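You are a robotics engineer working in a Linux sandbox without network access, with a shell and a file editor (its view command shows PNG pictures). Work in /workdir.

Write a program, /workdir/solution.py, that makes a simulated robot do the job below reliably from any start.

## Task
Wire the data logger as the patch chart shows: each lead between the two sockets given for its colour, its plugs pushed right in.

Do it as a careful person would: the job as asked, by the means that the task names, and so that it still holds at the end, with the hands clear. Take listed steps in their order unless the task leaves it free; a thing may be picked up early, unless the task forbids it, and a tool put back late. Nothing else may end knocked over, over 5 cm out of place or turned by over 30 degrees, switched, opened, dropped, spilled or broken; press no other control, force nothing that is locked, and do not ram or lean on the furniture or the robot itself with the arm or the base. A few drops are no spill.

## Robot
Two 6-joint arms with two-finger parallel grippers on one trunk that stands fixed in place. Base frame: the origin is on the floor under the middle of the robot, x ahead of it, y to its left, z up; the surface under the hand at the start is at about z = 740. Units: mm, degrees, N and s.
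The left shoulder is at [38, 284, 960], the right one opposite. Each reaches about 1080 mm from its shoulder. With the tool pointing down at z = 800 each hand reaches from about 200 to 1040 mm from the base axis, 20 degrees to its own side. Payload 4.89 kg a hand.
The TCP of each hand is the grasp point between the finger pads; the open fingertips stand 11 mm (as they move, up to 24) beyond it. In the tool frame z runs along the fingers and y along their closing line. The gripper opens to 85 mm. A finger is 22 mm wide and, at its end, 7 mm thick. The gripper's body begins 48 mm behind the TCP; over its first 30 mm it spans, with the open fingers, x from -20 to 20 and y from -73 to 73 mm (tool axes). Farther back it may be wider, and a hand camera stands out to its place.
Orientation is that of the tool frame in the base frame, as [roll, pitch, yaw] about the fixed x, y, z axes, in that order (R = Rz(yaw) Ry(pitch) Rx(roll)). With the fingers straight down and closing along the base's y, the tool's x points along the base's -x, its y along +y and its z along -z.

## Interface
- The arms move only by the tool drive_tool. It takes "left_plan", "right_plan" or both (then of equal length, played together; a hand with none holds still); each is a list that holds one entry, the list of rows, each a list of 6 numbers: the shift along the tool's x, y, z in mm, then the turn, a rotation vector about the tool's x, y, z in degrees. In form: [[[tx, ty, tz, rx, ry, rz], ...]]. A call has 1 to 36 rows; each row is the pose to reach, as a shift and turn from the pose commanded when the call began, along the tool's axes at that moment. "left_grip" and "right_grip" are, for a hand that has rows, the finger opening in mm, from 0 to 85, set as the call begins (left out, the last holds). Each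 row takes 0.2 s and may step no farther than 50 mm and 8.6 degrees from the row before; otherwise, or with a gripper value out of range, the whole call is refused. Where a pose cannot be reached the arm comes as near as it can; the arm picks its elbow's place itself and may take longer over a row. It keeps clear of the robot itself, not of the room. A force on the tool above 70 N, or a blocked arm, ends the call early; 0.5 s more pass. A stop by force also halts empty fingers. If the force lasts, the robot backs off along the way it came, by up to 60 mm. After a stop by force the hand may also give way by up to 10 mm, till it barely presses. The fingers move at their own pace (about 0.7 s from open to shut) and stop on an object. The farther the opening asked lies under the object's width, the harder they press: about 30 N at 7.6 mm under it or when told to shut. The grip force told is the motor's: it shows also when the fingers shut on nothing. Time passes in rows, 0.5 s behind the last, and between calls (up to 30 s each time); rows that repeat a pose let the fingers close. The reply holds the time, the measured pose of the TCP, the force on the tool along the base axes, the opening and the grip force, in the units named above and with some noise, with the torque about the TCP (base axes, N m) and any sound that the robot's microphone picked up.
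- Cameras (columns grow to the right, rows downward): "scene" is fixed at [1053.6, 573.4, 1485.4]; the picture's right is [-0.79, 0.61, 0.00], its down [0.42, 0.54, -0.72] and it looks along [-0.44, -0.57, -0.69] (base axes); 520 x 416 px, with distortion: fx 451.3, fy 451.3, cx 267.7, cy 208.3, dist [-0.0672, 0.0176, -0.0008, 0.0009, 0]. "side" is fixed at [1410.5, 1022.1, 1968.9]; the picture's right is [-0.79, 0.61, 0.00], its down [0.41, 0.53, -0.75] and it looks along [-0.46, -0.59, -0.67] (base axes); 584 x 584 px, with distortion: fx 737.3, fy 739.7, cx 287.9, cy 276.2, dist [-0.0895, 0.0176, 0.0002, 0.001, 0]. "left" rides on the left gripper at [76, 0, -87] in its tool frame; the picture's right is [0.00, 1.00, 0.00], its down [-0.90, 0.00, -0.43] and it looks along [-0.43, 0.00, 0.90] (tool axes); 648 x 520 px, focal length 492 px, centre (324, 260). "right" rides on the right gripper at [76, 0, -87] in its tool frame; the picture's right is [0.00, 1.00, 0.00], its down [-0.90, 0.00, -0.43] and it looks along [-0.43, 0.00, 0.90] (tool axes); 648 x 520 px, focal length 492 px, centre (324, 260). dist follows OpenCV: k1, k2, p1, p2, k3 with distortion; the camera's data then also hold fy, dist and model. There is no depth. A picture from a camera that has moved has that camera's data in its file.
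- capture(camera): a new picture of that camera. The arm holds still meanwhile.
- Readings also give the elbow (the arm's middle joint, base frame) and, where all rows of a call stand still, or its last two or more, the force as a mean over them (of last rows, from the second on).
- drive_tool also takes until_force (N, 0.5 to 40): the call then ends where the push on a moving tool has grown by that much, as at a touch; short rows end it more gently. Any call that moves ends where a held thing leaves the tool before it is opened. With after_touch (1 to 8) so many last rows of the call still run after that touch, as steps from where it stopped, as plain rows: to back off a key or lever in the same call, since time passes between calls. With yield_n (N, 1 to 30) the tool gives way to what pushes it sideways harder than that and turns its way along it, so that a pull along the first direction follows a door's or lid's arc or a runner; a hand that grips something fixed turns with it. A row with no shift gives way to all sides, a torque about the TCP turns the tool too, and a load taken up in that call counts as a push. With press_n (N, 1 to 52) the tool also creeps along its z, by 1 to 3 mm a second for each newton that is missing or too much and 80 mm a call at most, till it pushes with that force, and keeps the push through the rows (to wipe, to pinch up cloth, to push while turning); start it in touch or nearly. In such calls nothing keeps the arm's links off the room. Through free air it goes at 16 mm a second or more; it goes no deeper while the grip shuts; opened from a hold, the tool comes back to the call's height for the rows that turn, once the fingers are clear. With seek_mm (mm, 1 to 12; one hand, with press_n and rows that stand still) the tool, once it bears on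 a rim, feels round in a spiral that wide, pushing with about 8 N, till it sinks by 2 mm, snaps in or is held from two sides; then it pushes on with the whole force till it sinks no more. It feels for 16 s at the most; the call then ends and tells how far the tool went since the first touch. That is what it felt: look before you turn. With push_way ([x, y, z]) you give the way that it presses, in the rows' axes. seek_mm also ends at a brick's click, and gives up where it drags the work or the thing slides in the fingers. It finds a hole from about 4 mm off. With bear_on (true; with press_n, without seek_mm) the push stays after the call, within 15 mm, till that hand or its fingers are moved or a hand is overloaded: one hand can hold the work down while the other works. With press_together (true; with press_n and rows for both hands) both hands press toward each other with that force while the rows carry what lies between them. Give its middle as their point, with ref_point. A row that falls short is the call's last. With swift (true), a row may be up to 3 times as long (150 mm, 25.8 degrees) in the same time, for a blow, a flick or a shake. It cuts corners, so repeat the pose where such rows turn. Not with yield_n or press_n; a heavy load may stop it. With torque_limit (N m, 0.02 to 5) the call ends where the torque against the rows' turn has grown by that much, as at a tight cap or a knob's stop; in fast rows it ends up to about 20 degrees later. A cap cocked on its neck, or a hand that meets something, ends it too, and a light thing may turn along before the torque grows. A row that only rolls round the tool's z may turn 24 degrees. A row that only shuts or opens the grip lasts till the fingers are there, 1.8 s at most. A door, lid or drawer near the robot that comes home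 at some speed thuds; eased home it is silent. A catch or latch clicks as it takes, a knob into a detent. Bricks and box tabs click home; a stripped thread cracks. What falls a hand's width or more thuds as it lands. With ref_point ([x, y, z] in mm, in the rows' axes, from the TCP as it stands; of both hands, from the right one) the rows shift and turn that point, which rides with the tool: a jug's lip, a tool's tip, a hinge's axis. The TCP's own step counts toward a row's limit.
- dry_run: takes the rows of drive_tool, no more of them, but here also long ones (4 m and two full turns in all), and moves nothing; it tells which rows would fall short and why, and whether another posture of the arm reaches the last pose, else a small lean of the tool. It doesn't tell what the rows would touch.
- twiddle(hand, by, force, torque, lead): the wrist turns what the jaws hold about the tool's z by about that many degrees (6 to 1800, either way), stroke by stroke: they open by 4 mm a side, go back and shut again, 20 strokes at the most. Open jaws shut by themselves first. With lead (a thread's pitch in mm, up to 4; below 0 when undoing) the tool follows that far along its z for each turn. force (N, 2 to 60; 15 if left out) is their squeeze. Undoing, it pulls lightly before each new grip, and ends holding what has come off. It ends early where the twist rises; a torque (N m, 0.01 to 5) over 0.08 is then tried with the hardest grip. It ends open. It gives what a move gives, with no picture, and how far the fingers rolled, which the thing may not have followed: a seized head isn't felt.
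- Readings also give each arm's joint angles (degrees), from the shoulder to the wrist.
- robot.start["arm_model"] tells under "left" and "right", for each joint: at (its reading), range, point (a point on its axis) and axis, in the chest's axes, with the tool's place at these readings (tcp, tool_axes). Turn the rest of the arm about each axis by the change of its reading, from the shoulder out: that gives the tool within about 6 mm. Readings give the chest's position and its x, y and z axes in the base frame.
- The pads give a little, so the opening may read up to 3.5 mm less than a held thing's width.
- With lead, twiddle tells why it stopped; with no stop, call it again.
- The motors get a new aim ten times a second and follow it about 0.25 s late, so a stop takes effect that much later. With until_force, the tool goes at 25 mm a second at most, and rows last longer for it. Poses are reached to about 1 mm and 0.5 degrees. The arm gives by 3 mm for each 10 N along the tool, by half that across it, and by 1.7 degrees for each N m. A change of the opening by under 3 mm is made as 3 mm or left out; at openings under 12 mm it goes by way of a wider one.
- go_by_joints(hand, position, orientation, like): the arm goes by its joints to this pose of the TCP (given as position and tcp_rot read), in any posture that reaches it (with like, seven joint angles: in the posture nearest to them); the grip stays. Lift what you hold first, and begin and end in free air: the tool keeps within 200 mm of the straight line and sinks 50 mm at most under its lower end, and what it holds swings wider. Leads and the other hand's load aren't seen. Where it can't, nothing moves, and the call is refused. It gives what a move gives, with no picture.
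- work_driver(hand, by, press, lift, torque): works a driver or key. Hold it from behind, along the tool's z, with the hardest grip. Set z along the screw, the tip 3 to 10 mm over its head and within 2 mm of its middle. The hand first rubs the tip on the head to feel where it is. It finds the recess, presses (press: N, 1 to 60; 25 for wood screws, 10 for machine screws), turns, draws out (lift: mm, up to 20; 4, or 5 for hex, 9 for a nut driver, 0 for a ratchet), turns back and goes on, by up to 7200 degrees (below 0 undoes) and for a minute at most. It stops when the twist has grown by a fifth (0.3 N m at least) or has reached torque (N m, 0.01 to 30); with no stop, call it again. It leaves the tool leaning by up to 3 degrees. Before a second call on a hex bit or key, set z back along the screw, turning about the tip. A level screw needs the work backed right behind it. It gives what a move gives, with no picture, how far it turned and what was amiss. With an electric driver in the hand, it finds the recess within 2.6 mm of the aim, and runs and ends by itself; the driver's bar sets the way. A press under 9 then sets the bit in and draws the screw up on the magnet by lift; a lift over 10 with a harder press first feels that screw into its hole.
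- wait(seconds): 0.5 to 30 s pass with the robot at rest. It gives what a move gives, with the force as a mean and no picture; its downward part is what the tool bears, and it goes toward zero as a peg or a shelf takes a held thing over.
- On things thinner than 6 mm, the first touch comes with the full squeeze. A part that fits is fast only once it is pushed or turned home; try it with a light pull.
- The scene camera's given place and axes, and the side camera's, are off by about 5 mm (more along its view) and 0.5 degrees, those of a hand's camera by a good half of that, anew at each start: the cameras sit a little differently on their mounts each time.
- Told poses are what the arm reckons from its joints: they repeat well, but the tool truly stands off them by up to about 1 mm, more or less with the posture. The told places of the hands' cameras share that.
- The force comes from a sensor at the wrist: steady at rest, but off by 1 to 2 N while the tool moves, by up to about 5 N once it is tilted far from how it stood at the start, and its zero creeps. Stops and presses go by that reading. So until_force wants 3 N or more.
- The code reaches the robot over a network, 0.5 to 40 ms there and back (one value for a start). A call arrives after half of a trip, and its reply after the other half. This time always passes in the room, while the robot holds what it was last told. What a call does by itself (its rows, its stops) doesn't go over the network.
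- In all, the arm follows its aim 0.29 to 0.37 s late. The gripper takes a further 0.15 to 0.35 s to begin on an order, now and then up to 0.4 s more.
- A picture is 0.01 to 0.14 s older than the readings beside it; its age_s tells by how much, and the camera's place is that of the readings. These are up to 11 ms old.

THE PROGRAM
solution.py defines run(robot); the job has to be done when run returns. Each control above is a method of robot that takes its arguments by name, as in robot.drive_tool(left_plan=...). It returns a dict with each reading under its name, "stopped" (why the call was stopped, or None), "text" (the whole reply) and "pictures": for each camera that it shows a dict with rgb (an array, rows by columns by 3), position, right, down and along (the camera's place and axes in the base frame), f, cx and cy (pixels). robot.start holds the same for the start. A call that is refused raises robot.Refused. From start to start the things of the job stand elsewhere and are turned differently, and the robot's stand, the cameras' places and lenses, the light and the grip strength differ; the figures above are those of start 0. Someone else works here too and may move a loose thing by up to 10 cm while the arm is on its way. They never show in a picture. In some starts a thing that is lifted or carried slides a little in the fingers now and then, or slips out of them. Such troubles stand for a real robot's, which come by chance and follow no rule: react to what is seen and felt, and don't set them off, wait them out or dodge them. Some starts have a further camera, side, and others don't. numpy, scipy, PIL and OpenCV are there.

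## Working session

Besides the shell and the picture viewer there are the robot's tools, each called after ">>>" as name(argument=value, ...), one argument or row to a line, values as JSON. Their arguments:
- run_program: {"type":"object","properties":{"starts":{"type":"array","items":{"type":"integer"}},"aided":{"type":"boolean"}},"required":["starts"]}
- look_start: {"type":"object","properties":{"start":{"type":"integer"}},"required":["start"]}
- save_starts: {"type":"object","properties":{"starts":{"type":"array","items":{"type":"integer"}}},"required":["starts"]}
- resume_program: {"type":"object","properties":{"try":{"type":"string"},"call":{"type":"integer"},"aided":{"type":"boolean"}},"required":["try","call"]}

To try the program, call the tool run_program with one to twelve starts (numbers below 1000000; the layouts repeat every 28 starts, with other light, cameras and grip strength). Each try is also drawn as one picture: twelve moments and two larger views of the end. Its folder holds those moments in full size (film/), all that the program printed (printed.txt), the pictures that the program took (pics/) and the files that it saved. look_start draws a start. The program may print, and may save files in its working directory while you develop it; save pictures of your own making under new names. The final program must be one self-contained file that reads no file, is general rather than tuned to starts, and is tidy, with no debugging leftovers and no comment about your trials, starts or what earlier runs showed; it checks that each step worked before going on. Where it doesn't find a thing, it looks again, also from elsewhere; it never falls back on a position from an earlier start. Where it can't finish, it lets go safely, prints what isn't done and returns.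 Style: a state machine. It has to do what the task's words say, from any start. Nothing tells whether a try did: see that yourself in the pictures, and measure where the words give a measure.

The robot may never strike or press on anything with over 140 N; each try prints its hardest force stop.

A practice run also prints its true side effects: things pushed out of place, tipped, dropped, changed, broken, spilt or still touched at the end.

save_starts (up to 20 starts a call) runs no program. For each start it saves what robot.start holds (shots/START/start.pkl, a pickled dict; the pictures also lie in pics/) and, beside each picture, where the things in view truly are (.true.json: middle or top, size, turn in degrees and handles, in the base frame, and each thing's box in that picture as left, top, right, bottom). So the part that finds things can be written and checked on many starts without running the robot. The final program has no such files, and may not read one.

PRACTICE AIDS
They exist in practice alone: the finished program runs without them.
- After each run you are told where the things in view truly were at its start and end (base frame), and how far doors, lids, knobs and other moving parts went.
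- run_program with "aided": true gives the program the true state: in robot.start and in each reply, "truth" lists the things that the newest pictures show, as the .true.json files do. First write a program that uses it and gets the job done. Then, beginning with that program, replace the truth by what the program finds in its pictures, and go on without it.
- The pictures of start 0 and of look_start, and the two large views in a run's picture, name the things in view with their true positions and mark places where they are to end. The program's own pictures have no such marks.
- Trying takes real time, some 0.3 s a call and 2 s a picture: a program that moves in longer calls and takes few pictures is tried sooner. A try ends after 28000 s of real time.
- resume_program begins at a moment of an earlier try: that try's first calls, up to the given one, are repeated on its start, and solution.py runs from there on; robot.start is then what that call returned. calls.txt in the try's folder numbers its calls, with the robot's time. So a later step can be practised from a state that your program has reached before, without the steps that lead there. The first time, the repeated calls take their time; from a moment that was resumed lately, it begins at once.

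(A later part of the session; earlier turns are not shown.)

```bash
cd /workdir && cat src/g_plan.py
```

```text
# ---------------------------------------------------------------- planning

@cache
def hand_points(opening):
    """Points on the skin of the hand and its camera, in the tool's axes."""
    half, tip = opening / 2, fingertip(opening)
    sections = np.array([(-200, 45, 45), (-80, 38, 45), (-78, 20, 65 + 0.1 * opening), (-48, 20, 58 + 0.18 * opening),
                         (tip - 54, 16, min(half + 40, 73)), (tip - 46, 14, min(half + 33, 73)),
                         (tip - 37, 11, half + 15), (tip - 8, 11, half + 12.5), (tip, 11, half + 7)])
    points = []
    for z in np.concatenate([np.arange(-200, -80, 30), np.linspace(-80, tip, 18)]):
        thick, wide = (np.interp(z, sections[:, 0], sections[:, column]) for column in (1, 2))
        points += [(x, y, z) for x in (-thick, 0, thick) for y in (-wide, -0.6 * wide, 0.6 * wide, wide)]
    camera = CAMERA_PLACE + np.array(list(itertools.product((-24, 0, 24), repeat=3))) + [0, 0, -12]
    return np.concatenate([points, camera])


class Workplace:
    """What the arms have to keep clear of: the bench, the boxes, the chart and the plugs that are in."""

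    def __init__(self, row):
        self.row, self.card, self.seated = row, None, set()

    def standing(self, gap=0.0):
        """The plugs that are in, drawn out by `gap`."""
        return [Plug(self.row.sockets[socket] - gap * self.row.inward, level_axes(self.row.inward))
                for socket in self.seated]

    def lying(self, view):
        """The loose plugs in a picture."""
        middles = [view.on_level(view.project(plug.at(-BODY / 2)), self.row.bench + BODY_HALF)
                   for plug in self.standing()]
        return [plug for plug in find_plugs(view, self.row)
                if all(length(plug.at(-BODY / 2) - middle) > 14 for middle in middles)]

    def room(self, arm, pose):
        """How far the forearm and the wrist stay from the boxes and the chart."""
        joints = arm.posture(pose).joints
        links = np.linspace(joints[..., :-1, :], joints[..., 1:, :], 10)
        return np.min([thing.distance(links).min(axis=(0, -1)) for thing in (self.row, self.card) if thing],
                      axis=0) - LINK_RADIUS

    def fits(self, arm, pose, opening, socket=None, spare=5.0):
        points = pose.place(hand_points(round(opening)))
        touching = (self.row.distance(points) < 1.5) | (points[..., 2] < self.row.bench)
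        if self.card:
            touching |= self.card.distance(points) < 25
        along, out = self.row.along(points), self.row.out(points)
        for index in self.seated - {socket}:
            distance = np.hypot(along - SOCKET_STEPS[index], points[..., 2] - self.row.first[2])
            touching |= (distance < np.where(out < BODY + 2, 10.0, 5.0)) & (out < BOOT_END + 4)
        return arm.reaches(pose, spare) & (self.room(arm, pose) > 0) & ~touching.any(axis=-1)

    def seat(self, arm, held, socket, gap=0.0, start=(PIN + AIM_OUT, AIM_UP)):
        """The axes in which the arm best brings a held plug from `start` (out, up) to within `gap` of home, or None."""
        rolls = np.arange(-20.0, 56.0, 2.0)
        axes = level_axes(self.row.inward) @ Rotation.from_euler("x", rolls[:, None], degrees=True).as_matrix()
        good, spare = np.ones(len(rolls), bool), np.inf
        for out, height in ((gap, 0), (PIN + 3, 0), start):
            pose = pose_that_puts(held, self.row.sockets[socket] - out * self.row.inward + height * UP, axes)
            good &= self.fits(arm, pose, RELEASE if out == gap else 2 * BODY_HALF, socket, spare=3.0)
            spare = np.minimum(spare, np.minimum(arm.posture(pose).spare, 10 + self.room(arm, pose)))
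        costs = np.where(good, np.abs(rolls) + 0.6 * np.maximum(30 - spare, 0), np.inf)
        return axes[costs.argmin()] if good.any() else None


@dataclass(frozen=True)
class Grasp:
    """Where along a lying plug the fingers pinch, how the tool stands to it, and how high the fingertips stay."""
    along: float
    pitch: float
    yaw: float = 0.0
    roll: float = 0.0
    lift: float = 1.3

    @property
    def on_body(self):
        return -BODY < self.along < 0

    @property
    def on_cord(self):
        return self.along < -BOOT_END

    @property
    def skew(self):
        return abs(wrap(2 * self.yaw) / 2)

    @property
    def opening(self):
        return (RELEASE if self.on_body else 14) + 0.36 * self.skew

    @property
    def exact(self):
        """Whether it holds the plug well enough to put it into a socket."""
        return -BODY < self.along < -17 and abs(self.yaw) <= 30 and self.roll == 0 and 15 <= self.pitch <= 40

    def pose(self, plug):
        forward, tip = direction(heading(plug.forward) + self.yaw), fingertip(self.opening)
        axes, slope = tool_axes(forward, self.pitch, self.roll), np.tan(np.radians(self.pitch)) + 1e-6
        pinch = (min(6 / slope, 22 * np.hypot(1, slope) - 6 * slope) - 6 * slope) / 2
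        position = plug.at(self.along) - pinch * forward - axes @ [-11, 0, tip]
        dip = abs(axes[2, 1]) * (self.opening / 2 + 7)
        return Pose(position + (self.lift + dip - BODY_HALF) * UP, axes)

    def held(self, plug):
        """The plug in the tool's axes, once the fingers have turned it straight."""
        axes = turn(UP, self.yaw if abs(self.yaw) < 90 else wrap(self.yaw + 180)) @ plug.axes
        return self.pose(plug).held(Plug(plug.at(self.along) - self.along * axes[:, 0], axes, plug.colour))


def all_grasps(cord):
    """Each grasp with what speaks against it, clutter aside; `cord` holds the places where the cord can be taken."""
    pitches = {30: 0.0, 22: 0.2, 15: 0.35, 40: 0.3, 50: 0.6, 8: 0.5}
    for (along, cost), pitch, yaw, roll, lift in itertools.product(
            {-21: 0.0, -25: 0.4, -12: 0.3}.items(), pitches, (0, 15, -15, 30, -30, 45, -45, 180, 155, -155),
            (0, 14), (1.3, 5.0)):
        grasp = Grasp(along, pitch, yaw, roll, lift)
        yield grasp, cost + pitches[pitch] + (grasp.skew / 32) ** 2 + roll / 12 + 0.4 * (lift > 2) + abs(yaw) // 90
    for along, pitch, yaw in itertools.product((16, 23, *cord), (8, 20, 30), (0, 20, -20, 180)):
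        grasp = Grasp(along, pitch, yaw, lift=1.3 if along > 0 else 0.2)
        yield grasp, 1.2 + max(-along, 0) / 70 + pitch / 40 + grasp.skew / 30 + abs(yaw) // 90


def trace_cord(view, plug, own, other):
    """Points on the plug's cord, 5 mm apart, as far as it can be followed. `own` and `other` are pictures of cords."""
    bends = np.array([0, 6, -6, 14, -14, 25, -25])
    paths = (plug.at(-BOOT_END) - 3 * UP)[None, None]
    ways, scores = np.array([heading(-plug.forward)]), np.zeros(1)
    for _ in range(36):
        ways = (ways[:, None] + bends).ravel()
        paths = np.repeat(paths, len(bends), axis=0)
        ends = paths[:, -1] + 5 * direction(ways)
        found = np.maximum(view.sample(own, ends), 0.6 * view.sample(other, ends)) * view.shows(ends)
        scores = (scores[:, None] - (bends / 40) ** 2).ravel() + found
        order = np.argsort(-scores)
        distinct = np.unique(np.round(np.column_stack([ends, ways / 8])[order]), axis=0, return_index=True)[1]
        best = order[np.sort(distinct)[:150]]
        paths, ways, scores = np.concatenate([paths, ends[:, None]], axis=1)[best], ways[best], scores[best]
    lost = (np.maximum(view.sample(own, paths[0]), view.sample(other, paths[0])) < 0.25) | ~view.shows(paths[0])
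    gaps = np.flatnonzero(np.convolve(lost, np.ones(4), "valid") > 3.5)
    return paths[0, :max(gaps[0], 2)] if len(gaps) else paths[0]


class Clutter:
    """What a picture shows around a lying plug: its own cord, other plugs, and cords beside or across it."""

    def __init__(self, view, plug, others):
        self.view, self.plug, self.others = view, plug, others
        scale = view.focus / (view.position[2] - plug.front[2])
        disc = cv2.getStructuringElement(cv2.MORPH_ELLIPSE, (2 * round(3.5 * scale) + 1,) * 2)
        ridges = np.clip((cv2.morphologyEx(view.light, cv2.MORPH_TOPHAT, disc) - 0.06) / 0.12, 0, 1)
        own = ridges * (1 - view.vivid) if plug.colour == "grey" else view.painted(plug.colour)
        blur = (round(2.5 * scale) | 1,) * 2
        self.foreign, self.own = cv2.blur(view.foreign(plug.colour), blur), cv2.blur(own, blur)
        self.strand = trace_cord(view, plug, self.own, self.foreign)
        rest = np.maximum(view.vivid, 0.7 * ridges) * (1 - self.silhouette(scale))
        self.cords = np.maximum(cv2.blur(rest, blur), self.foreign)

    def silhouette(self, scale):
        """1 on the plug and its cord."""
        mask = np.zeros(self.view.light.shape, np.float32)
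        for ends, half in (((0, -BODY), BODY_HALF - 1), ((PIN, -BOOT_END), PIN_RADIUS)):
            corners = np.array(list(itertools.product(ends, (-half, half), (-half, half))), float)
            hull = cv2.convexHull(np.round(self.view.project(self.plug.place(corners))).astype(np.int32))
            cv2.fillConvexPoly(mask, hull, 1.0)
            cv2.polylines(mask, [hull], True, 1.0, round(4 * scale) + 1)
        return cv2.polylines(mask, [np.round(self.view.project(self.strand)).astype(np.int32)], False, 1.0,
                             round(9 * scale))

    @cached_property
    def crossings(self):
        """The places along the plug where a cord lies over it."""
        places = np.arange(-BOOT_END, PIN)
        half = np.where((places > -BODY) & (places < 0), BODY_HALF, PIN_RADIUS)
        on, beside = ([self.plug.place(np.column_stack([places, side * wide, half])) for side in sides]
                      for wide, sides in ((half - 2, (-1, 0, 1)), (half + 5, (-1, 1))))
        nearby = cv2.dilate(self.view.sample(self.cords, np.array(beside)), np.ones((1, 13), np.uint8))
        return places[(self.view.sample(self.foreign, np.array(on)).max(axis=0) > 0.7) | (nearby.min(axis=0) > 0.6)]

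    @cached_property
    def handles(self):
        """For places on the cord, the plug as it would lie if the cord ran straight from there."""
        handles = {}
        for index in range(2, len(self.strand) - 2, 2):
            if self.view.sample(self.own, self.strand[index - 1:index + 2]).min() > 0.5:
                along, axes = -BOOT_END - 5 * index, level_axes(self.strand[index - 2] - self.strand[index + 2])
                handles[along] = Plug(self.strand[index] + 3 * UP - along * axes[:, 0], axes, self.plug.colour)
        return handles

    def cord_at(self, points):
        """How surely a cord lies at each of these points."""
        unseen = 0.3 * (~self.view.shows(points) | self.view.hides(points))
        return np.maximum(self.view.sample(self.cords, points), unseen)

    def against(self, grasp, pose):
        """The cost of what the fingers would land on, or shut on besides the plug."""
        tip, half = fingertip(grasp.opening), grasp.opening / 2
        local = np.array([(x, y, tip - back) for x in np.linspace(-11, 11, 7) for back in (0, 4, 9, 16, 24)
                          for y in np.linspace(-1, 1, 15) * (half + (8 if back < 8 else 12.5))])
        points = pose.place(local)
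        heights, between = points[:, 2] - self.plug.front[2] + BODY_HALF, np.abs(local[:, 1]) < half
        cords = self.cord_at(points) * np.where(heights < 4.5, 7.0, np.where(between, 3.0, 1.5)) * (heights < 20)
        crossed = np.any((self.crossings - grasp.along < 12) & (self.crossings - grasp.along > -16))
        return 9 * crossed + 12 * any(other.over(points, 1.0).any() for other in self.others) + cords.max()


@dataclass
class Pick:
    """An arm and a grasp, the plug as the grasp takes it to lie, and whether it can go straight into its socket."""
    arm: Arm
    grasp: Grasp
    plug: Plug
    direct: bool

    @property
    def pose(self):
        return self.grasp.pose(self.plug)


def inserting_arm(place, arms, socket):
    """The first of the arms that can put a plug into this socket, or None."""
    plug = Plug(np.zeros(3), np.eye(3))
    return next((arm for arm in arms for pitch in (30, 22, 15, 40)
                 if place.seat(arm, Grasp(-21, pitch).held(plug), socket) is not None), None)


def choose_pick(place, arms, clutter, socket, inserter, tried):
    """The best way to take a plug up, or None. Without a socket it is only to be moved."""
    @cache
    def seats(pitch, along, lift):
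        return place.seat(inserter, Grasp(along, pitch, lift=lift).held(clutter.plug), socket) is not None

    grasps, costs = zip(*all_grasps(clutter.handles))
    plugs = [clutter.handles.get(grasp.along, clutter.plug) for grasp in grasps]
    poses = [grasp.pose(plug) for grasp, plug in zip(grasps, plugs)]
    stack = Pose(np.array([pose.position for pose in poses]), np.array([pose.axes for pose in poses]))
    options = []
    for arm in arms:
        posture = arm.posture(stack)
        for index in np.flatnonzero(arm.reaches(stack, 3.0) & (arm.side * posture.twist < 75)):
            grasp = grasps[index]
            direct = (socket is not None and arm is inserter and grasp.exact
                      and seats(grasp.pitch, grasp.along, grasp.lift))
            cost = costs[index] + 3.0 * (not direct) + 4.0 * (arm is not arms[0] and not direct)
            cost += max(15 - posture.spare[index], 0) / 10
            cost += sum(1.5 * (abs(old.along - grasp.along) < 6) + 0.5 * (old.pitch == grasp.pitch)
                        + 2.0 * (old == grasp) for old in tried)
            options.append((cost, Pick(arm, grasp, plugs[index], direct), poses[index]))
    best, least = None, np.inf
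    for cost, pick, pose in sorted(options, key=lambda option: option[0]):
        if cost >= least:
            break
        cost += clutter.against(pick.grasp, pose)
        if cost < least and all(place.fits(pick.arm, step, pick.grasp.opening, spare=3.0)
                                for step in (pose, above(pose, HOVER))):
            best, least = pick, cost
    return best


def above(pose, distance):
    """The pose drawn back, between straight up and back along the fingers."""
    return pose.shifted(distance * unit(UP - pose.axes[:, 2]))


def cord_between_fingers(plug, view, grasp):
    """Whether another lead's cord lies on the part of the plug that the fingers hold."""
    top = plug.place(np.array([(x, y, BODY_HALF) for x in np.arange(-12, 13) + grasp.along for y in np.arange(-5, 6)]))
    return np.mean(view.sample(view.foreign(plug.colour), top) > 0.8) > 0.12


def choose_rest(place, pick, takers, clutter, anchors, aside):
    """A free place for the picked plug where one of the takers gets it well; `aside`, if possible beyond the loops."""
    row, plug = place.row, clutter.plug
    steps = np.array(list(itertools.product(
        np.arange(-160, 241, 8), (70, 100, 130, 160, 190, 212, 230), (0, 15, -15, 35, -35, 65, -65))), float)
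    along = np.clip(row.along(plug.at(-BODY)) + steps[:, :1], -60, SOCKET_STEPS[-1] + 50)
    axes = level_axes(direction(row.yaw + steps[:, 2]))
    rests = Plug(row.point(along, steps[:, 1:2] + BODY, BODY_HALF) + BODY * axes[..., 0], axes, plug.colour)
    poses = pose_that_puts(pick.grasp.held(pick.plug), rests.front + UP, rests.axes)
    swing = np.abs(pick.arm.posture(poses).twist - pick.arm.posture(pick.pose).twist)
    good = place.fits(pick.arm, poses, RELEASE) & (row.out(rests.at(-BOOT_END)) < OUTMOST) & (swing < 170)
    for anchor in anchors:
        good &= np.linalg.norm(rests.at(-BOOT_END) - anchor, axis=1) < CORD - 50

    again = pose_that_puts(Grasp(-21, 22).held(plug), rests.front, rests.axes)
    stretch = [np.where(taker.reaches(again), np.maximum(70 - taker.posture(again).spare, 0), np.inf) for taker in takers]
    costs = np.min([3.0 * rank + short / 50 for rank, short in enumerate(stretch)], axis=0)
    if aside:
        costs += np.abs(steps[:, 1] - 212) / 100 + 5.0 * (row.out(rests.at(PIN)) < LOOP_REACH + 15)
    else:
        costs = 4 * costs + np.abs(steps[:, 1] - 160) / 200
    costs += swing / 200 + np.abs(steps[:, 0]) / 50 + (steps[:, 2] / 50) ** 2
    for weight, xs, ys in ((3, (-34, -4), (-21, 22)), (2, (-43, 31), (-6, 7))):
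        patch = np.array(list(itertools.product(np.arange(*xs, 3), np.arange(*ys, 3), [-4.0])))
        costs += weight * clutter.cord_at(rests.place(patch)).max(axis=-1)
    spine = np.array([(x, 0, 0) for x in np.arange(-BOOT_END, PIN + 1, 10)])
    for other in clutter.others:
        apart = np.linalg.norm(rests.place(spine)[:, :, None] - other.place(spine), axis=-1).min(axis=(1, 2))
        costs += np.clip(42 - apart, 0, 25) / 3
    costs = np.where(good, costs, np.inf)
    return rests.pick(costs.argmin()) if np.isfinite(costs.min()) else None
```

```bash
cd /workdir && cat src/h_job.py | head -420
```

```text
# ---------------------------------------------------------------- the job

class Job:
    """The state machine: each state is a method that returns the next one, or None at the end.

    A finished lead's loop would bury the loose plugs in front of its sockets, so these are first laid farther out.
    """

    def __init__(self, robot):
        self.arms = Arm(robot, "left"), Arm(robot, "right")
        self.arm, self.place, self.sightings, self.wiring = self.arms[0], None, [], {}
        self.loose, self.tried, self.loose_fits = [], [], set()
        self.attempts, self.searches, self.moves_aside, self.pushes = Counter(), Counter(), Counter(), Counter()
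        self.looks = self.inspections = 0
        self.plug = self.socket = self.aside = self.inserter = self.clutter = self.pick = self.rest = None
        self.held = self.seat = self.row_here = self.trail = None

    @property
    def row(self):
        return self.place.row

    def sockets_of(self, colour):
        return sorted(socket for socket in self.wiring if self.wiring[socket] == colour)

    def empty_sockets(self, colour):
        return [socket for socket in self.sockets_of(colour) if socket not in self.place.seated]

    def loose_plugs(self, colour):
        return [plug for plug in self.loose if plug.colour == colour]

    def tries(self, plug):
        """The grasps that have been tried on a plug where it lies; None for each time that there was none to try."""
        return [grasp for place, grasp in self.tried if length(place - plug.at(-BODY / 2)) < 10]

    # ------------------------------------------------------------ moving and looking

    def raised(self, pose, height):
        return pose.shifted(UP * max(self.row.bench + height - pose.position[2], 0.0))

    def doorstep(self):
        """The pose, well in front of the chart, by which an arm comes to the boxes and leaves them."""
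        return Pose(self.row.point(SOCKET_STEPS[-1] - 100, 150, 280), tool_axes(self.row.inward, 10))

    def park(self, arm):
        rest = Pose(np.array([300.0, 330.0 * arm.side, 1250.0]), tool_axes([-1, 0, 0], 0))
        if self.place:
            arm.move(self.raised(arm.pose, TRAVEL_HEIGHT), self.doorstep(), rest)
        else:
            arm.move(arm.pose.shifted((rest.position - arm.pose.position) * UP), rest)

    def use(self, arm):
        """Changes to this arm; its camera's place is measured on the sockets the first time."""
        if arm is not self.arm:
            self.park(self.arm)
            self.arm = arm
            arm.move(self.doorstep())
        if not arm.calibrated:
            sightings = []
            for along, distance, way, tilt in ((400, 280, 0, 30), (250, 260, 25, 28), (330, 170, 0, 15)):
                view = self.look_at(self.row.point(along, 20, 20), distance, way, tilt)
                sightings += [(view, rings) for rings in [measure_rings(view, self.row, 9.0)] if rings]
            if sightings:
                _, arm.mount = fit_row(sightings, self.row, arm.mount, free_row=False)
            arm.calibrated = True

    def travel(self, pose, opening):
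        """Takes the empty hand to a pose, over the boxes and the cords."""
        stations = self.raised(self.arm.pose, TRAVEL_HEIGHT), self.raised(pose, TRAVEL_HEIGHT), pose
        return self.arm.move(*stations, grip=opening)

    def look_at(self, target, distance, way, tilt):
        """A picture of the target from as nearly this side as the arm can reach."""
        changes = sorted(itertools.product((0, 20, -20, 40, -40, 60, -60), (0, 10, 20), (0, 40, 80, 160)),
                         key=lambda change: abs(change[0]) / 20 + change[1] / 8 + change[2] / 20)
        for swing, lean, nearer in changes:
            aim = target + nearer * unit((self.arm.shoulder - target) * [1, 1, 0])
            pose = viewing_pose(aim, distance, self.row.yaw + way + swing, tilt + lean)
            if self.place.fits(self.arm, pose, 85):
                self.travel(pose, 85)
                break
        return self.arm.look()

    def note_plugs(self, view):
        """The loose plugs in a picture; they replace what was known of that part of the bench."""
        plugs = self.place.lying(view)
        known = plugs + [old for old in self.loose if not in_sight(old, view, self.row)
                         and all(length(old.at(-BODY / 2) - new.at(-BODY / 2)) > 15 for new in plugs)]
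        self.loose = [plug for colour in COLOURS
                      for plug in [plug for plug in known if plug.colour == colour][:len(self.empty_sockets(colour))]]
        return plugs

    def guarded(self, *stations, pace=10.0, force=14.0):
        """Moves with a plug in the hand; False if its cord caught on something or the plug was lost."""
        for index, station in enumerate(stations):
            while not self.arm.move(station, pace=pace, until_force=force):
                if "left the tool" not in self.arm.stopped or self.arm.width < 1.0:
                    return False
        return True

    def pose_at(self, gap, height=0.0):
        """The pose that holds the plug's body this far before the socket."""
        front = self.row_here.sockets[self.socket] - gap * self.row.inward + height * UP
        return pose_that_puts(self.held, front, self.seat)

    def gap(self):
        return self.row_here.out(self.arm.pose.holding(self.held).front)

    def plug_in(self, view, socket):
        """The plug that stands in a socket in this picture, or None."""
        self.row_here = row_nearby(view, self.row)
        home = Plug(self.row_here.sockets[socket], level_axes(self.row.inward), self.wiring[socket])
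        plug = best_match(home, view, -np.arange(-1.0, PIN - 4), (-1.5, 0, 1.5), [0], (-30, -15, 0, 15, 30), [0], [0])
        plug = fit_plug(plug, [view], (2, 1, 0.3, 5, 1, 1))
        return plug if likeness(plug, view) > 0.4 and colour_of(plug, view) == plug.colour else None

    # ------------------------------------------------------------ states: getting to know the bench

    def find_boxes(self):
        self.park(self.arms[1])
        for x, y, way, pitch in ((680, 380, -90, 78), (680, 250, -90, 70), (520, 380, -70, 78), (680, 450, -105, 84)):
            self.arm.move(Pose(np.array([x, y, 1060.0]), tool_axes(direction(way), pitch)), grip=85)
            view = self.arm.look()
            row = find_row(view)
            if row and len(measure_rings(view, row, 9.0)) > 5:
                self.place = Workplace(row)
                self.refine_row(view)
                return self.read_wiring
        return self.finish

    def refine_row(self, view):
        rings = measure_rings(view, self.row, 9.0)
        if rings:
            self.sightings.append((view, rings))
            self.place.row, self.arm.mount = fit_row(self.sightings, self.row, self.arm.mount)

    def read_wiring(self):
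        for along, distance, way in ((310, 620, 0), (310, 520, 10), (420, 600, -10), (200, 600, 20)):
            chart_view = self.look_at(self.row.point(along, -170, 110), distance, way, 54)
            self.refine_row(chart_view)
            chart = find_chart(chart_view)
            if chart is None:
                continue
            views = []
            for place, reach, side, tilt in (((80, 40, 10), 280, 35, 28), ((310, 40, 10), 270, 0, 30),
                                             ((540, 40, 10), 280, -35, 28), ((330, 10, 20), 180, 0, 15)):
                views.append(self.look_at(self.row.point(*place), reach, side + way, tilt))
                self.refine_row(views[-1])
            for view in (chart_view, *views):
                view.remount(self.arm.mount)
            self.arm.calibrated, self.place.card = True, Card(chart_view, chart[0])
            labels = socket_labels(views, self.row)
            self.wiring = labels and read_chart(chart_view, *chart, labels) or {}
            if self.wiring:
                for view in views[:3]:
                    self.note_plugs(view)
                return self.choose
        return self.finish

    # ------------------------------------------------------------ states: choosing the next plug

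    def open_leads(self):
        """The far sources come first, since the hand has to lean over their neighbours; a stubborn lead waits."""
        leads = [self.wiring[source] for source in SOURCES if self.empty_sockets(self.wiring[source])]
        return sorted((lead for lead in leads if self.attempts[lead] < MOST_ATTEMPTS),
                      key=lambda lead: self.attempts[lead] // 12)

    def pairs(self, lead):
        """Plugs with their sockets: the cord stays untwisted, and first goes the plug that won't pass over its mate."""
        plugs = sorted(self.loose_plugs(lead), key=lambda plug: self.row.along(plug.at(-BOOT_END)))
        sockets = self.empty_sockets(lead)

        def cost(pair):
            trip = SOCKET_STEPS[pair[1]] - self.row.along(pair[0].at(-BOOT_END))
            return abs(trip) + 1000 * ((trip if pair[1] == sockets[0] else -trip) > 15)

        if len(plugs) < len(sockets):
            return sorted(itertools.product(plugs, sockets), key=cost)[:1]
        return sorted(zip(plugs, sockets), key=cost)

    def in_the_way(self, lead):
        """Plugs of other leads that this lead's cord would come to lie on, with their sockets."""
        span = [*SOCKET_STEPS[self.sockets_of(lead)], *(self.row.along(plug.front) for plug in self.loose_plugs(lead))]
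        pairs = [pair for other in self.open_leads() if other != lead and self.moves_aside[other] < 9
                 for pair in self.pairs(other) if len(self.tries(pair[0])) < 3]
        ends = np.array([(PIN, 0, 0), (-BOOT_END, 0, 0)])
        return sorted((pair for pair in pairs if self.row.out(pair[0].place(ends)).min() < LOOP_REACH
                       and min(span) - 20 < self.row.along(pair[0].at(-BODY / 2)) < max(span) + 20),
                      key=lambda pair: self.row.along(pair[0].front))

    def unseen(self):
        """The leads with a loose plug whose place isn't known, as long as it is worth looking for it."""
        leads = self.open_leads()
        return [lead for lead in leads if len(self.loose_plugs(lead)) < len(self.empty_sockets(lead))
                and (self.searches[lead] < 3 or lead == leads[0] and not self.loose_plugs(lead))]

    def next_errand(self):
        """The plug to take next, its socket, and whether it is only to be laid aside; or None."""
        lead = self.open_leads()[0]
        own = sorted(self.pairs(lead), key=lambda pair: len(self.tries(pair[0])) // 3)
        errands = [(*pair, True) for pair in self.in_the_way(lead)] + [(*pair, False) for pair in own]
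        return errands[0] if errands else None

    def choose(self):
        if not self.open_leads():
            return self.inspect
        if self.unseen():
            return self.search
        self.plug, self.socket, self.aside = self.next_errand()
        (self.moves_aside if self.aside else self.attempts)[self.plug.colour] += 1
        return self.study

    def search(self):
        """Looks over the bench for a lead's plugs, from its sockets outward, each time from another side."""
        self.use(self.arms[0])
        lead = self.unseen()[0]
        way, tilt = ((0, 10), (25, 22), (-25, 5), (-45, 22))[self.searches[lead] % 4]
        self.searches[lead] += 1
        known = [self.row.along(plug.front) for plug in self.loose_plugs(lead)]
        middle = np.mean(known or SOCKET_STEPS[self.sockets_of(lead)])
        for aside, out in ((0, 160), (-190, 160), (190, 160), (0, 60), (-380, 160), (380, 160), (0, 270)):
            if -130 < middle + aside < SOCKET_STEPS[-1] + 160:
                self.note_plugs(self.look_at(self.row.point(middle + aside, out, 0), 290, way, tilt))
            if len(self.loose_plugs(lead)) == len(self.empty_sockets(lead)):
                return self.choose
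        self.attempts[lead] += 4 * (lead == self.open_leads()[0])
        return self.choose

    def study(self):
        """Looks closely at the plug and what lies around it, and decides how to take it."""
        self.use(self.arms[0])
        way, tilt = ((0, 5), (25, 12), (-25, 0))[self.looks % 3]
        self.looks += 1
        view = self.look_at(self.plug.at(-BOOT_END), 230, way, tilt)
        plugs = self.note_plugs(view)
        errand = self.open_leads() and not self.unseen() and self.next_errand()
        if not errand or not any(errand[0] is plug for plug in plugs) or length(errand[0].front - self.plug.front) > 75:
            return self.choose
        self.plug, self.socket, self.aside = errand

        others = [plug for plug in self.loose + plugs if plug is not self.plug]
        self.clutter = Clutter(view, self.plug, others + self.place.standing() + self.place.standing(20.0))
        self.inserter = inserting_arm(self.place, self.arms, self.socket)
        self.pick = self.inserter and choose_pick(self.place, self.arms, self.clutter, None if self.aside else self.socket,
                                                  self.inserter, list(filter(None, self.tries(self.plug))))
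        self.tried.append((self.plug.at(-BODY / 2), self.pick and self.pick.grasp))
        if self.pick is None:
            return self.choose
        return self.approach if self.pick.direct else self.find_rest

    def find_rest(self):
        """Looks for a place to lay the plug, where it is out of the way or can be taken better."""
        anchors = [self.row.sockets[socket] - BOOT_END * self.row.inward
                   for socket in self.sockets_of(self.plug.colour) if socket in self.place.seated]
        takers = self.inserter, self.arms[0]
        self.rest = choose_rest(self.place, self.pick, takers, self.clutter, anchors, self.aside)
        if self.rest:
            view = self.look_at(self.row.point(self.row.along(self.rest.front), 175, 0), 300, 0, 0)
            clutter = Clutter(view, self.plug, self.clutter.others)
            self.rest = choose_rest(self.place, self.pick, takers, clutter, anchors, self.aside)
        return self.approach if self.rest else self.choose

    # ------------------------------------------------------------ states: picking a plug up and laying it down

    def approach(self):
        """A last look from just above tells whether the plug still lies there."""
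        pick = self.pick
        self.use(pick.arm)
        self.travel(above(pick.pose, HOVER), pick.grasp.opening)
        if pick.grasp.on_cord:
            return self.grip
        view = self.arm.look()
        plug = best_match(pick.plug, view, np.arange(-6, 7, 2), np.arange(-4.5, 5, 1.5), [0], [0], (0, 6), (-5, 0, 5))
        pick.plug = fit_plug(plug, [view], (3, 3, 0.5, 0.1, 2, 6))
        if likeness(pick.plug, view) < 0.42 or colour_of(pick.plug, view) != plug.colour or turned_round(pick.plug, view):
            return self.choose
        return self.grip

    def grip(self):
        arm, pick, grasp = self.arm, self.pick, self.pick.grasp
        level = Plug(pick.plug.front * [1, 1, 0] + (self.row.bench + BODY_HALF) * UP,
                     level_axes(pick.plug.forward * [1, 1, 0]), pick.plug.colour)
        pose = grasp.pose(level)
        arm.move(above(pose, 40))
        landed = arm.move(pose, pace=5, until_force=6)
        if arm.pose.position[2] - pose.position[2] > 4:
            self.retreat(above(arm.pose, HOVER))
            return self.choose
        if not landed:
            arm.move(arm.pose.shifted(0.4 * UP))
        arm.grip(0)
        narrowest, widest = (12.5, 19.0) if grasp.on_body else (1.8, 9.5)
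        if not narrowest < arm.width < widest:
            return self.let_go
        self.held = arm.pose.held(pose.holding(grasp.held(level)))
        if grasp.on_body:
            view, expected = arm.look(), arm.pose.holding(self.held)
            plug = best_match(expected, view, np.arange(-5, 5.1), (-1, 0, 1), [0], [0], (0, 6), (-2, 0, 2))
            plug = fit_plug(plug, [view], (3, 1.5, 0.8, 0.1, 2.5, 2), expected)
            if cord_between_fingers(plug, view, grasp) or (pick.direct and arm.width > 15.2):
                return self.let_go
            self.held = arm.pose.held(plug)
        self.loose, self.looks = [plug for plug in self.loose if plug is not self.plug], 0
        return self.lift

    def lift(self):
        """Draws the plug out from under the cords that lie on it, then raises it."""
        arm, pick = self.arm, self.pick
        ahead = self.clutter.crossings[self.clutter.crossings > pick.grasp.along]
        pose = arm.pose.shifted(1.5 * UP)
        if len(ahead):
            room = OUTMOST + 40 - self.row.out(self.plug.at(-BOOT_END))
            pose = pose.shifted(-min(PIN + 12 - ahead.min(), max(room, 0.0)) * pick.plug.forward)
        if not self.guarded(pose, pose.shifted(30 * UP)):
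            return self.put_down
        return self.carry if pick.direct else self.shift

    def shift(self):
        """Takes the plug over its resting place, so that it comes down backward and lies straight."""
        over = pose_that_puts(self.held, self.rest.front + 35 * UP + 12 * self.rest.forward, self.rest.axes)
        if self.guarded(over):
            self.guarded(pose_that_puts(self.held, self.rest.front + 6 * UP, self.rest.axes))
        return self.put_down

    def put_down(self):
        """Lowers the plug onto the bench where it is."""
        plug = self.arm.pose.holding(self.held)
        front = plug.front * [1, 1, 0] + (self.row.bench + BODY_HALF + 0.5) * UP
        self.plug = Plug(front, level_axes(plug.forward * [1, 1, 0]), plug.colour)
        self.guarded(self.arm.pose.shifted(front - plug.front), pace=5, force=6)
        self.loose.insert(0, self.plug)
        self.let_go()
        self.note_plugs(self.look_at(self.plug.at(-BODY), 260, 0, 5))
        return self.choose

    def let_go(self):
        self.arm.grip(max(self.pick.grasp.opening, self.arm.width + 7))
        self.retreat(above(self.arm.pose, HOVER))
        return self.choose

    def retreat(self, *stations):
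        """Takes the open hand away; where a cord has caught on it, the fingers are tipped so that it slides off."""
        arm = self.arm
        for side in (0, 25, -25):
            if arm.move(*stations, pace=8, until_force=10):
                return
            slack = Pose(arm.pose.position - 10 * UP + side * self.row.rightward, tool_axes(self.row.inward, -10))
            if slack.position[2] > self.row.bench + 60 and self.place.fits(arm, slack, arm.width):
                arm.move(slack, pace=8, until_force=14)
            stations = [above(arm.pose, HOVER)]

    # ------------------------------------------------------------ states: putting it in

    def carry(self):
        """Goes inward before it goes along the row, which keeps the cord off the plugs that wait farther out."""
        arm, row = self.arm, self.row
        self.row_here, self.seat = row, self.place.seat(arm, self.held, self.socket)
        self.trail = [arm.pose]
        if self.seat is None:
            return self.take_back
        plug, over = arm.pose.holding(self.held), self.pose_at(PIN + AIM_OUT, 45)
        height = 85.0 if len(self.empty_sockets(plug.colour)) == 1 else 130.0
        inward = pose_that_puts(self.held, row.point(row.along(plug.front), min(row.out(plug.front), 110), height),
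                                plug.axes)
        for station in (inward if arm.reaches(inward) else self.raised(arm.pose, 100), over):
            if not self.guarded(station):
                return self.take_back
            self.trail.append(station)
        return self.aim if self.guarded(self.pose_at(PIN + AIM_OUT, AIM_UP)) else self.take_back

    def take_back(self):
        """Brings the plug back the way it came."""
        if self.arm.width < BODY_HALF:
            return self.let_go
        self.guarded(*reversed(self.trail))
        return self.put_down

    def aim(self):
        """Measures the socket and the held plug in one picture."""
        arm = self.arm
        view, expected = arm.look(), arm.pose.holding(self.held)
        self.row_here = row_nearby(view, self.row)
        plug = best_match(expected, view, np.arange(-8, 8.1), [0], (-4, -2, 0, 2, 4), [0], (-10, 0, 10), [0])
        plug = fit_plug(plug, [view], (3, 1, 1.0, 0.1, 2.5, 1.5), expected)
        if arm.width < BODY_HALF or likeness(plug, view) < 0.35:
            return self.take_back
        self.held = arm.pose.held(plug)
        self.seat = self.place.seat(arm, self.held, self.socket, start=(PIN + 10, 4))
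        return self.take_back if self.seat is None else self.enter

    def enter(self):
        """Brings the pin into the hole, and feels for the hole where the pin meets the rim."""
        arm, gate = self.arm, self.pose_at(PIN + 3)
        arm.snapped = False
        if not arm.move(self.pose_at(PIN + 10, 4), gate, pace=6, until_force=10):
            return self.withdraw
        arm.settle(gate)
        arm.move(self.pose_at(PIN - 16), pace=3, until_force=9)
        if self.gap() > PIN - 8:
            arm.move(arm.pose.shifted((self.gap() - PIN - 1.5) * self.row.inward))
            arm.drive([arm.aim] * 2, press_n=14, seek_mm=6, push_way=list(self.row.inward @ arm.aim.axes))
        return self.withdraw if self.gap() > PIN - 8 else self.push

    def withdraw(self):
        self.arm.move(self.arm.pose.shifted(min(self.gap() - PIN - 15, 0) * self.row.inward), pace=8)
        return self.take_back

    def push(self):
        """Pushes harder each time, until the plug is heard to snap in."""
        self.arm.push(self.row.inward, self.gap() + 11, until_force=36)
        for distance in (15, 19):
            if not self.arm.snapped and self.gap() < 12:
                self.arm.push(self.row.inward, distance)
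        return self.check

    def check(self):
        """Lets go and looks whether the plug stands in its socket, and how far."""
        arm, (forward, _, up) = self.arm, self.seat.T
        arm.grip(RELEASE)
```

```bash
cd /workdir && sed -n 415,502p src/h_job.py; cat dev/hook.py; cat dev/ex6.py; cat dev/lib.py dev/ed.py dev/ortho.py dev/pic.py dev/fake.py
```

```text
        return self.check

    def check(self):
        """Lets go and looks whether the plug stands in its socket, and how far."""
        arm, (forward, _, up) = self.arm, self.seat.T
        arm.grip(RELEASE)
        self.retreat(arm.pose.shifted(14 * up - 4 * forward), arm.pose.shifted(45 * up - 35 * forward))
        self.plug = self.plug_in(arm.look(), self.socket) or self.second_look(self.socket)
        if self.plug is None:
            self.place.seated.discard(self.socket)
            return self.choose
        self.place.seated.add(self.socket)
        return self.judge()

    def second_look(self, socket):
        for way in (0, 30, -30):
            plug = self.plug_in(self.look_at(self.row.sockets[socket] - 20 * self.row.inward, 190, way, 18), socket)
            if plug:
                return plug
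        return None

    def judge(self):
        """The next state, now that the plug has been seen in its socket."""
        self.loose_fits.discard(self.socket)
        if self.row_here.out(self.plug.front) < HOME_GAP + 0.3 * self.pushes[self.socket]:
            return self.choose
        self.loose_fits.add(self.socket)
        self.pushes[self.socket] += 1
        return self.reseat if self.pushes[self.socket] < 5 else self.choose

    def reseat(self):
        """Takes a plug that isn't right in by its boot, so that the fingers push on the back of its body."""
        plug = Plug(self.plug.front, level_axes(self.row.inward), self.plug.colour)
        gap = self.row_here.out(plug.front)
        for arm, pitch in itertools.product(self.arms, (30, 22, 40, 15)):
            axes = tool_axes(plug.forward, pitch)
            self.held = Pose(plug.at(-BODY - 2) - UP - axes @ [11, 0, fingertip(RELEASE)], axes).held(plug)
            self.seat = self.place.seat(arm, self.held, self.socket, gap, start=(gap + 20, 40))
            if self.seat is not None:
                break
        else:
            return self.choose
        self.use(arm)
        pose = self.pose_at(gap)
        self.travel(above(pose, HOVER), RELEASE)
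        if not arm.move(pose, pace=5, until_force=8):
            return self.check
        arm.grip(0)
        arm.snapped = False
        return self.push

    # ------------------------------------------------------------ states: the end

    def inspect(self):
        """Looks at every socket once more; what has come loose meanwhile is done again."""
        self.inspections += 1
        if self.inspections > 5:
            return self.finish
        self.use(self.arms[0])
        for group in np.array_split(np.arange(len(SOCKET_STEPS)), 4):
            view = self.look_at(self.row.sockets[group].mean(axis=0) - 20 * self.row.inward, 220, 0, 18)
            for self.socket in sorted(self.place.seated.intersection(group)):
                self.plug = self.plug_in(view, self.socket)
                if self.plug is None or self.row_here.out(self.plug.front) > HOME_GAP:
                    self.plug = self.second_look(self.socket)
                if self.plug is None:
                    self.place.seated.discard(self.socket)
                    return self.choose
                if self.judge() == self.reseat:
                    return self.reseat
        return self.finish

    def finish(self):
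        self.park(self.arm)
        if not self.wiring:
            print("Not done: the boxes or the chart could not be made out, so no lead is plugged in.")
        for socket, colour in sorted(self.wiring.items()):
            if socket not in self.place.seated:
                print(f"Not done: socket {socket + 1} from the left lacks its {colour} plug.")
            elif socket in self.loose_fits:
                print(f"Not done: the {colour} plug in socket {socket + 1} from the left isn't right in.")


def run(robot):
    job = Job(robot)
    state = job.find_boxes
    while state:
        state = state()


# ---- development hook
import pickle, time as _time
np.set_printoptions(precision=1, suppress=True, linewidth=200)
_LOG = open("log.txt", "w"); _SNAP = []; _G = dict(truth=None, t=0, n=0)
def _log(*a): print(*a, file=_LOG, flush=True)
_KNOWN = ("time", "left_", "right_", "chest", "left joints", "right joints")
class _Spy:
    def __init__(s, r): s._r = r; s.start = r.start; s.Refused = r.Refused
    def __getattr__(s, name):
        f = getattr(s._r, name)
        def g(**k):
            o = f(**k); _G["n"] += 1
            if name == "capture":
                _G["truth"] = o.get("truth"); _log(f"   #{_G['n']} capture")
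            else:
                _G["t"] = o["time"]; h = "left" if "left_plan" in k else "right"
                extra = [l[:150].replace("the force on the tool changed by as much as was asked", "TOUCH").split("; the commanded")[0] for l in o["text"].splitlines() if not l.startswith(_KNOWN) and not l.startswith("truth")]
                _log(f"   #{_G['n']} t{o['time']} {h[0]} rows{len(k.get(h+'_plan',[[]])[0])}", {a: b for a, b in k.items() if "plan" not in a and a != "push_way"} or "", o[h + "_position"], "f", o.get(h + "_mean force", o[h + "_wrist_force"]), "w", o[h + "_gripper_width"], o[h + "_gripper_force"], *extra)
            return o
        return g
_move = Arm.move
def _checked_move(self, *st, **k):
    ok = _move(self, *st, **k)
    e, a = length(self.pose.position - st[-1].position), angle_between(self.pose.axes, st[-1].axes)
    if ok and (e > 3 or a > 2): _log(f"      SHORT by {e:.1f} mm {a:.1f} deg")
    return ok
Arm.move = _checked_move
def _true(plug):
    T = _G["truth"]
    if not T or plug is None: return ""
    T = T["things"] if isinstance(T, dict) else T
    T = [t for t in T if t["name"] == f"{plug.colour} plug"]
    if not T: return ""
    t = min(T, key=lambda t: length(np.array(t["centre"]) - plug.at(-5)))
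    e = (plug.at(-5) - np.array(t["centre"])) @ level_axes(plug.forward)
    return f"ERR {e} yaw {wrap(heading(plug.forward) - t['yaw'] - 90):.1f} tilt est {np.degrees(np.arcsin(plug.forward[2])):.1f} true {90 - t['tilt']} at {t['centre']}"
def _p(p): return p and (p.front, p.axes, p.colour)
def _w(j, p): return f"{p.colour}({j.row.along(p.front):.0f},{j.row.out(p.front):.0f},{wrap(heading(p.forward) - j.row.yaw):.0f})"
def run(robot):
    job = Job(_Spy(robot)); state = job.find_boxes; t0 = _time.time(); trace = []; picks = 0
    while state:
        name = state.__name__; c0 = _time.process_time()
        _log(f"[{name}] t={_G['t']}")
        state = state()
        j = job
        if name == "read_wiring" and j.wiring: _log(j.row, j.arm.mount, "".join(j.wiring[i][0] for i in sorted(j.wiring)))
        if name in ("read_wiring", "search", "put_down") and j.wiring: _log("   loose", *[_w(j, p) for p in j.loose])
        if name == "choose":
            if state == j.study: _log("=== socket", j.socket, j.plug.colour, "aside" if j.aside else "seat"); trace.append(f"\n#{_G['n']} {j.socket}{'~' if j.aside else ''} {_w(j, j.plug)}:")
        else: trace.append("rest" if name == "find_rest" else name[:4])
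        if name in ("study", "find_rest") and state == j.approach:
            if j.pick.direct: j.rest = j.pick.plug
            g = j.pick.grasp; picks += 1
            _log("  ", j.arm.name, g, "direct", j.pick.direct, "crossings", j.clutter.crossings, _w(j, j.plug), "rest", _w(j, j.rest), _true(j.plug))
            trace.append(f"{j.arm.name[0]}({g.along:.0f},{g.pitch},{g.yaw},{g.roll:.0f},{g.lift}){'' if j.pick.direct else '>' + _w(j, j.rest)[len(j.plug.colour):]}")
        if name == "approach": _log("  ", j.pick.plug.front, _true(j.pick.plug))
        if name == "grip": trace.append(f"{j.arm.width}")
        if name in ("grip", "aim") and j.held is not None and state in (j.lift, j.enter): _log("   held", j.held.front, j.held.forward * 57.3, _true(j.arm.pose.holding(j.held)), "rowshift", j.row_here and j.row_here.first - j.row.first)
        if name in ("enter", "push"): _log(f"   gap {j.gap():.1f}")
        if name == "check" and j.plug: _log(f"   seen gap {j.row_here.out(j.plug.front):.1f}", _true(j.plug), j.row_here.first - j.row.first); trace.append(f"{j.row_here.out(j.plug.front):.1f}")
        _SNAP.append(dict(state=name, n=_G["n"], socket=j.socket, arm=j.arm.name, mount=j.arm.mount, width=j.arm.width, pose=(j.arm.pose.position, j.arm.pose.axes), row=j.place and (j.row.first, j.row.yaw), row_here=j.row_here and j.row_here.first,
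                          plug=_p(j.plug), held=_p(j.held), pick=j.pick and _p(j.pick.plug), rest=_p(j.rest), loose=[_p(p) for p in j.loose], truth=_G["truth"], seated=j.place and set(j.place.seated)))
        pickle.dump(_SNAP, open("snap.pkl", "wb")); open("trace.txt", "w").write(" ".join(trace) + "\n")
        if _G["t"] > 3600 and state == j.choose: state = j.finish
    print("seated", job.place and len(job.place.seated), "picks", picks, "sim", _G["t"], "real", round(_time.time() - t0))

def hang(job, point, carry_axes=None):
    arm, row = job.arm, job.row
    for up, yaw in sorted(itertools.product((0, 25, 40), (0, 20, 35, 50)), key=lambda t: abs(t[0] - 25) + t[1]):
        ax = level_axes(direction(row.yaw + yaw)) @ turn([0, 1, 0], -up)
        pose = pose_that_puts(job.held, point + (BOOT_END + 25) * ax[:, 0], ax)
        if job.place.fits(arm, pose, 14, spare=10): return pose
    _log("no hang pose", point)
    return hang(job, point + 20 * row.rightward)

def run(robot):
    job = Job(_Spy(robot)); state = job.find_boxes
    while state and state != job.choose: state = state()
    row, arm = job.row, job.arm; shots = []
    def shot(name):
        shots.append((name, robot.capture(camera="scene")["pictures"]["scene"]["rgb"])); pickle.dump(shots, open("shots.pkl", "wb"))
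    def survey(name):
        views = [job.look_at(job.row.point(a, 170, 0), 400, 0, t) for a, t in ((110, 8), (330, 8))]
        for v in views: job.note_plugs(v)
        _log("   loose", *[_w(job, p) for p in job.loose])
        pickle.dump(dict(row=(job.row.first, job.row.yaw), mount=job.arm.mount, views=[dict(rgb=v.rgb.astype(np.uint8), f=v.focus, cx=v.centre[0] + .5, cy=v.centre[1] + .5, position=v.told_position, right=v.told_axes[:, 0], down=v.told_axes[:, 1], along=v.told_axes[:, 2]) for v in views]), open(f"survey_{name}.pkl", "wb"))
    survey("0")
    shift = 40 if row.first[0] > 1000 else 0
    for k, (lead, lane) in enumerate((("blue", 215 + shift * .5), ("yellow", 115 + shift), ("green", 15 + shift))):
        plugs = sorted(job.loose_plugs(lead), key=lambda p: -row.along(p.front))
        if not plugs: continue
        view = job.look_at(plugs[0].at(-BOOT_END), 230, 0, 5); seen = job.note_plugs(view)
        job.plug = min(job.loose_plugs(lead), key=lambda p: length(p.front - plugs[0].front))
        job.clutter = Clutter(view, job.plug, [p for p in job.loose if p is not job.plug])
        job.pick = choose_pick(job.place, job.arms[:1], job.clutter, None, arm, [])
        _log("=====", lead, job.pick.grasp)
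        if job.approach() != job.grip or job.grip() != job.lift: _log("no grip"); continue
        job.guarded(arm.pose.shifted(30 * UP))
        middle = np.mean([p.at(-BOOT_END) for p in plugs], axis=0)
        a0 = row.along(middle)
        job.guarded(hang(job, row.point(a0, 170, 200))); shot(lead + " 200")
        job.guarded(hang(job, row.point(a0, 170, 350))); shot(lead + " 350")
        job.guarded(hang(job, row.point(a0, 170, 480))); shot(lead + " top")
        job.guarded(hang(job, row.point(lane + 48, 182, 480))); shot(lead + " over")
        for d, h in ((0, 420), (30, 370), (90, 300), (120, 200)):
            job.guarded(hang(job, row.point(lane + 48, 182 + d, h))); shot(f"{lead} {d} {h}")
        ax = level_axes(direction(row.yaw + (35 if lane < 100 + shift else 0)))
        job.rest = Plug(row.point(lane, 242, BODY_HALF) + BODY * ax[:, 0], ax, lead)
        job.guarded(pose_that_puts(job.held, job.rest.front + 80 * UP, job.rest.axes))
        job.shift(); job.put_down()
        _log("   planned", lane, lane + 48); survey(str(k + 1))
    job.park(arm)
import glob,pickle,time,json,sys
sys.path.insert(0,'/workdir/dev')
from mont import mont,load
for _f in sorted(glob.glob('/workdir/src/*.py')): exec(compile(open(_f).read(),_f,'exec'))
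np.set_printoptions(precision=2,suppress=True,linewidth=200)
def bgr(v): return np.clip(v.rgb[:,:,::-1],0,255).astype(np.uint8).copy()
def truth(s): return [t for t in json.load(open(f'/workdir/shots/{s}/pics/000_scene.true.json'))['things'] if 'plug' in t['name']]
def survey(s):
    f,y,m=pickle.load(open('/workdir/dev/cal006.pkl','rb'))[s]
    return Row(f,y),[View(p,m) for p in pickle.load(open(f'/workdir/runs/006_start{s}/pics.pkl','rb'))]
def draw(im,plug,view,col=(255,0,255),text=None,k=1):
    px,n=outline(plug,view)
    for p in px: cv2.circle(im,tuple(np.round((p+0.5)*k-0.5).astype(int)),1,col,-1)
    if text: cv2.putText(im,text,tuple((view.project(plug.at(-50))*k).astype(int)),0,0.45,(0,0,0),3);cv2.putText(im,text,tuple((view.project(plug.at(-50))*k).astype(int)),0,0.45,(255,255,255),1)
def show(ims,cols,name='a'): cv2.imwrite(f'/workdir/view/{name}.png',mont(ims,cols))
import os,re
def runview(run,n,snap):
    """the picture of call n (or the last one before)"""
    caps=[int(x) for x in re.findall(r'#(\d+) capture',open(f'/workdir/runs/{run}/log.txt').read())]
    files=sorted((f for f in glob.glob(f'/workdir/runs/{run}/pics/*.png') if not os.path.basename(f).startswith('000')),key=lambda f:int(os.path.basename(f).split('_')[0]))
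    files=files[len(files)-len(caps):] if len(files)>len(caps) else files
    f=[files[sum(c<=n for c in caps)-1]]
    p=json.load(open(f[0][:-4]+'.json'));p['rgb']=cv2.imread(f[0])[:,:,::-1]
    return View(p,snap['mount'],snap.get('vwidth',snap['width']))
def snaps(run): return pickle.load(open(f'/workdir/runs/{run}/snap.pkl','rb'))
def label(im,text,y=16,col=(0,255,255)):
    cv2.putText(im,text,(4,y),0,0.5,(0,0,0),3);cv2.putText(im,text,(4,y),0,0.5,col,1);return im
def sub(f,a,b,n=1):
    f='/workdir/src/'+f+'.py' if '/' not in f else f
    s=open(f).read(); assert s.count(a)==n,(f,a,s.count(a)); open(f,'w').write(s.replace(a,b))
def between(f,a,b,new):
    """replaces from the start of a up to (not including) b"""
    f='/workdir/src/'+f+'.py'
    s=open(f).read(); assert s.count(a)==1,(a,s.count(a)); i=s.index(a); j=s.index(b,i) if b else len(s); open(f,'w').write(s[:i]+new+s[j:])
exec(open('/workdir/dev/lib.py').read())
def ortho(row,views,k=1.0,al=(-90,790),ou=(-5,330)):
    P=grid(row.point(0,0,3),row.rightward,-row.inward,np.arange(*al,1/k),np.arange(*ou,1/k))
    best=np.full(P.shape[:2],np.inf);im=np.zeros(P.shape,np.float32)
    for v in views:
        d=np.linalg.norm(P-v.position,axis=-1)+1e4*(~v.shows(P)|v.hides(P))
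        m=d<best;best[m]=d[m];im[m]=v.sample(v.rgb,P)[m]
    return np.clip(im[:,:,::-1],0,255).astype(np.uint8).copy()
def load_survey(run):
    d=pickle.load(open(f'/workdir/runs/{run}/survey.pkl','rb'));return Row(*d['row']),[View(p,d['mount']) for p in d['views']]
if __name__=='__main__':
    ims=[]
    for s in sys.argv[2].split(','):
        row,views=load_survey(f'{sys.argv[1]}_start{s}');ims.append(label(ortho(row,views[:3],1.0),s))
    show(ims,2)
# python dev/pic.py RUN n1,n2 [scale] [crop x0,y0,x1,y1]: pictures of calls, with the held plug / plug drawn
exec(open('/workdir/dev/lib.py').read())
run=sys.argv[1];S=snaps(run);k=float(sys.argv[3]) if len(sys.argv)>3 else 1
crop=[int(x) for x in sys.argv[4].split(',')] if len(sys.argv)>4 else None
ims=[]
for n in map(int,sys.argv[2].split(',')):
    s=next((s for s in S if s['n']>=n),S[-1]);v=runview(run,n,s);im=cv2.resize(bgr(v),None,fx=k,fy=k,interpolation=cv2.INTER_CUBIC)
    if s['state'] in('aim','grip') and s['held']: draw(im,Pose(*s['pose']).holding(Plug(*s['held'])),v,k=k)
    elif s['state']=='approach': draw(im,Plug(*s['pick']),v,k=k)
    elif s['plug']: draw(im,Plug(*s['plug']),v,k=k)
    if s['state']=='aim':
        row=Row(s['row_here'],s['row'][1])
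        for p in v.project(row.sockets): cv2.drawMarker(im,tuple(np.round((p+.5)*k-.5).astype(int)),(0,255,0),0,8,1)
    if crop: im=im[int(crop[1]*k):int(crop[3]*k),int(crop[0]*k):int(crop[2]*k)].copy()
    ims.append(label(im,f"#{n} {s['state']} socket {s['socket']}"))
show(ims,min(len(ims),3 if len(ims)!=4 else 2))
# replays a run's first pictures through the program to catch plain coding errors
import sys,pickle,os,numpy as np
os.chdir('/tmp');exec(open('/workdir/solution.py').read())
s=int(sys.argv[1]);pics=pickle.load(open(f'/workdir/runs/008_start{s}/pics.pkl','rb'))[0]
class Rb:
    Refused=Exception
    def __init__(z):
        z.start=pickle.load(open(f'/workdir/shots/{s}/start.pkl','rb'));z.o={k:v for k,v in z.start.items() if k!='pictures'};z.k=0
    def drive_tool(z,**k):
        h='left' if 'left_plan' in k else 'right';rows=np.array(k[h+'_plan'][0]);assert 1<=len(rows)<=36
        d=np.diff(np.vstack([np.zeros(6),rows]),axis=0);assert np.linalg.norm(d[:,:3],axis=1).max()<=50
        Rs=Rotation.from_rotvec(np.vstack([np.zeros(3),rows[:,3:]]),degrees=True);assert np.degrees((Rs[:-1].inv()*Rs[1:]).magnitude()).max()<=8.6
        R=Rotation.from_euler('xyz',z.o[h+'_tcp_rot'],degrees=True)
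        z.o[h+'_position']=list(np.array(z.o[h+'_position'])+R.apply(rows[-1,:3]));z.o[h+'_tcp_rot']=list((R*Rs[-1]).as_euler('xyz',degrees=True))
        if h+'_grip' in k: z.o[h+'_gripper_width']=k[h+'_grip'] or 14.
        z.o['time']+=0.2*len(rows)+.5
        return dict(z.o,stopped=None,text='')
    def capture(z,camera):
        z.k+=1
        if z.k>int(sys.argv[2]): raise SystemExit(open('/tmp/trace.txt').read())
        return dict(pictures={camera:pics[z.k-1] if z.k<=6 else pics[2]})
run(Rb())
```

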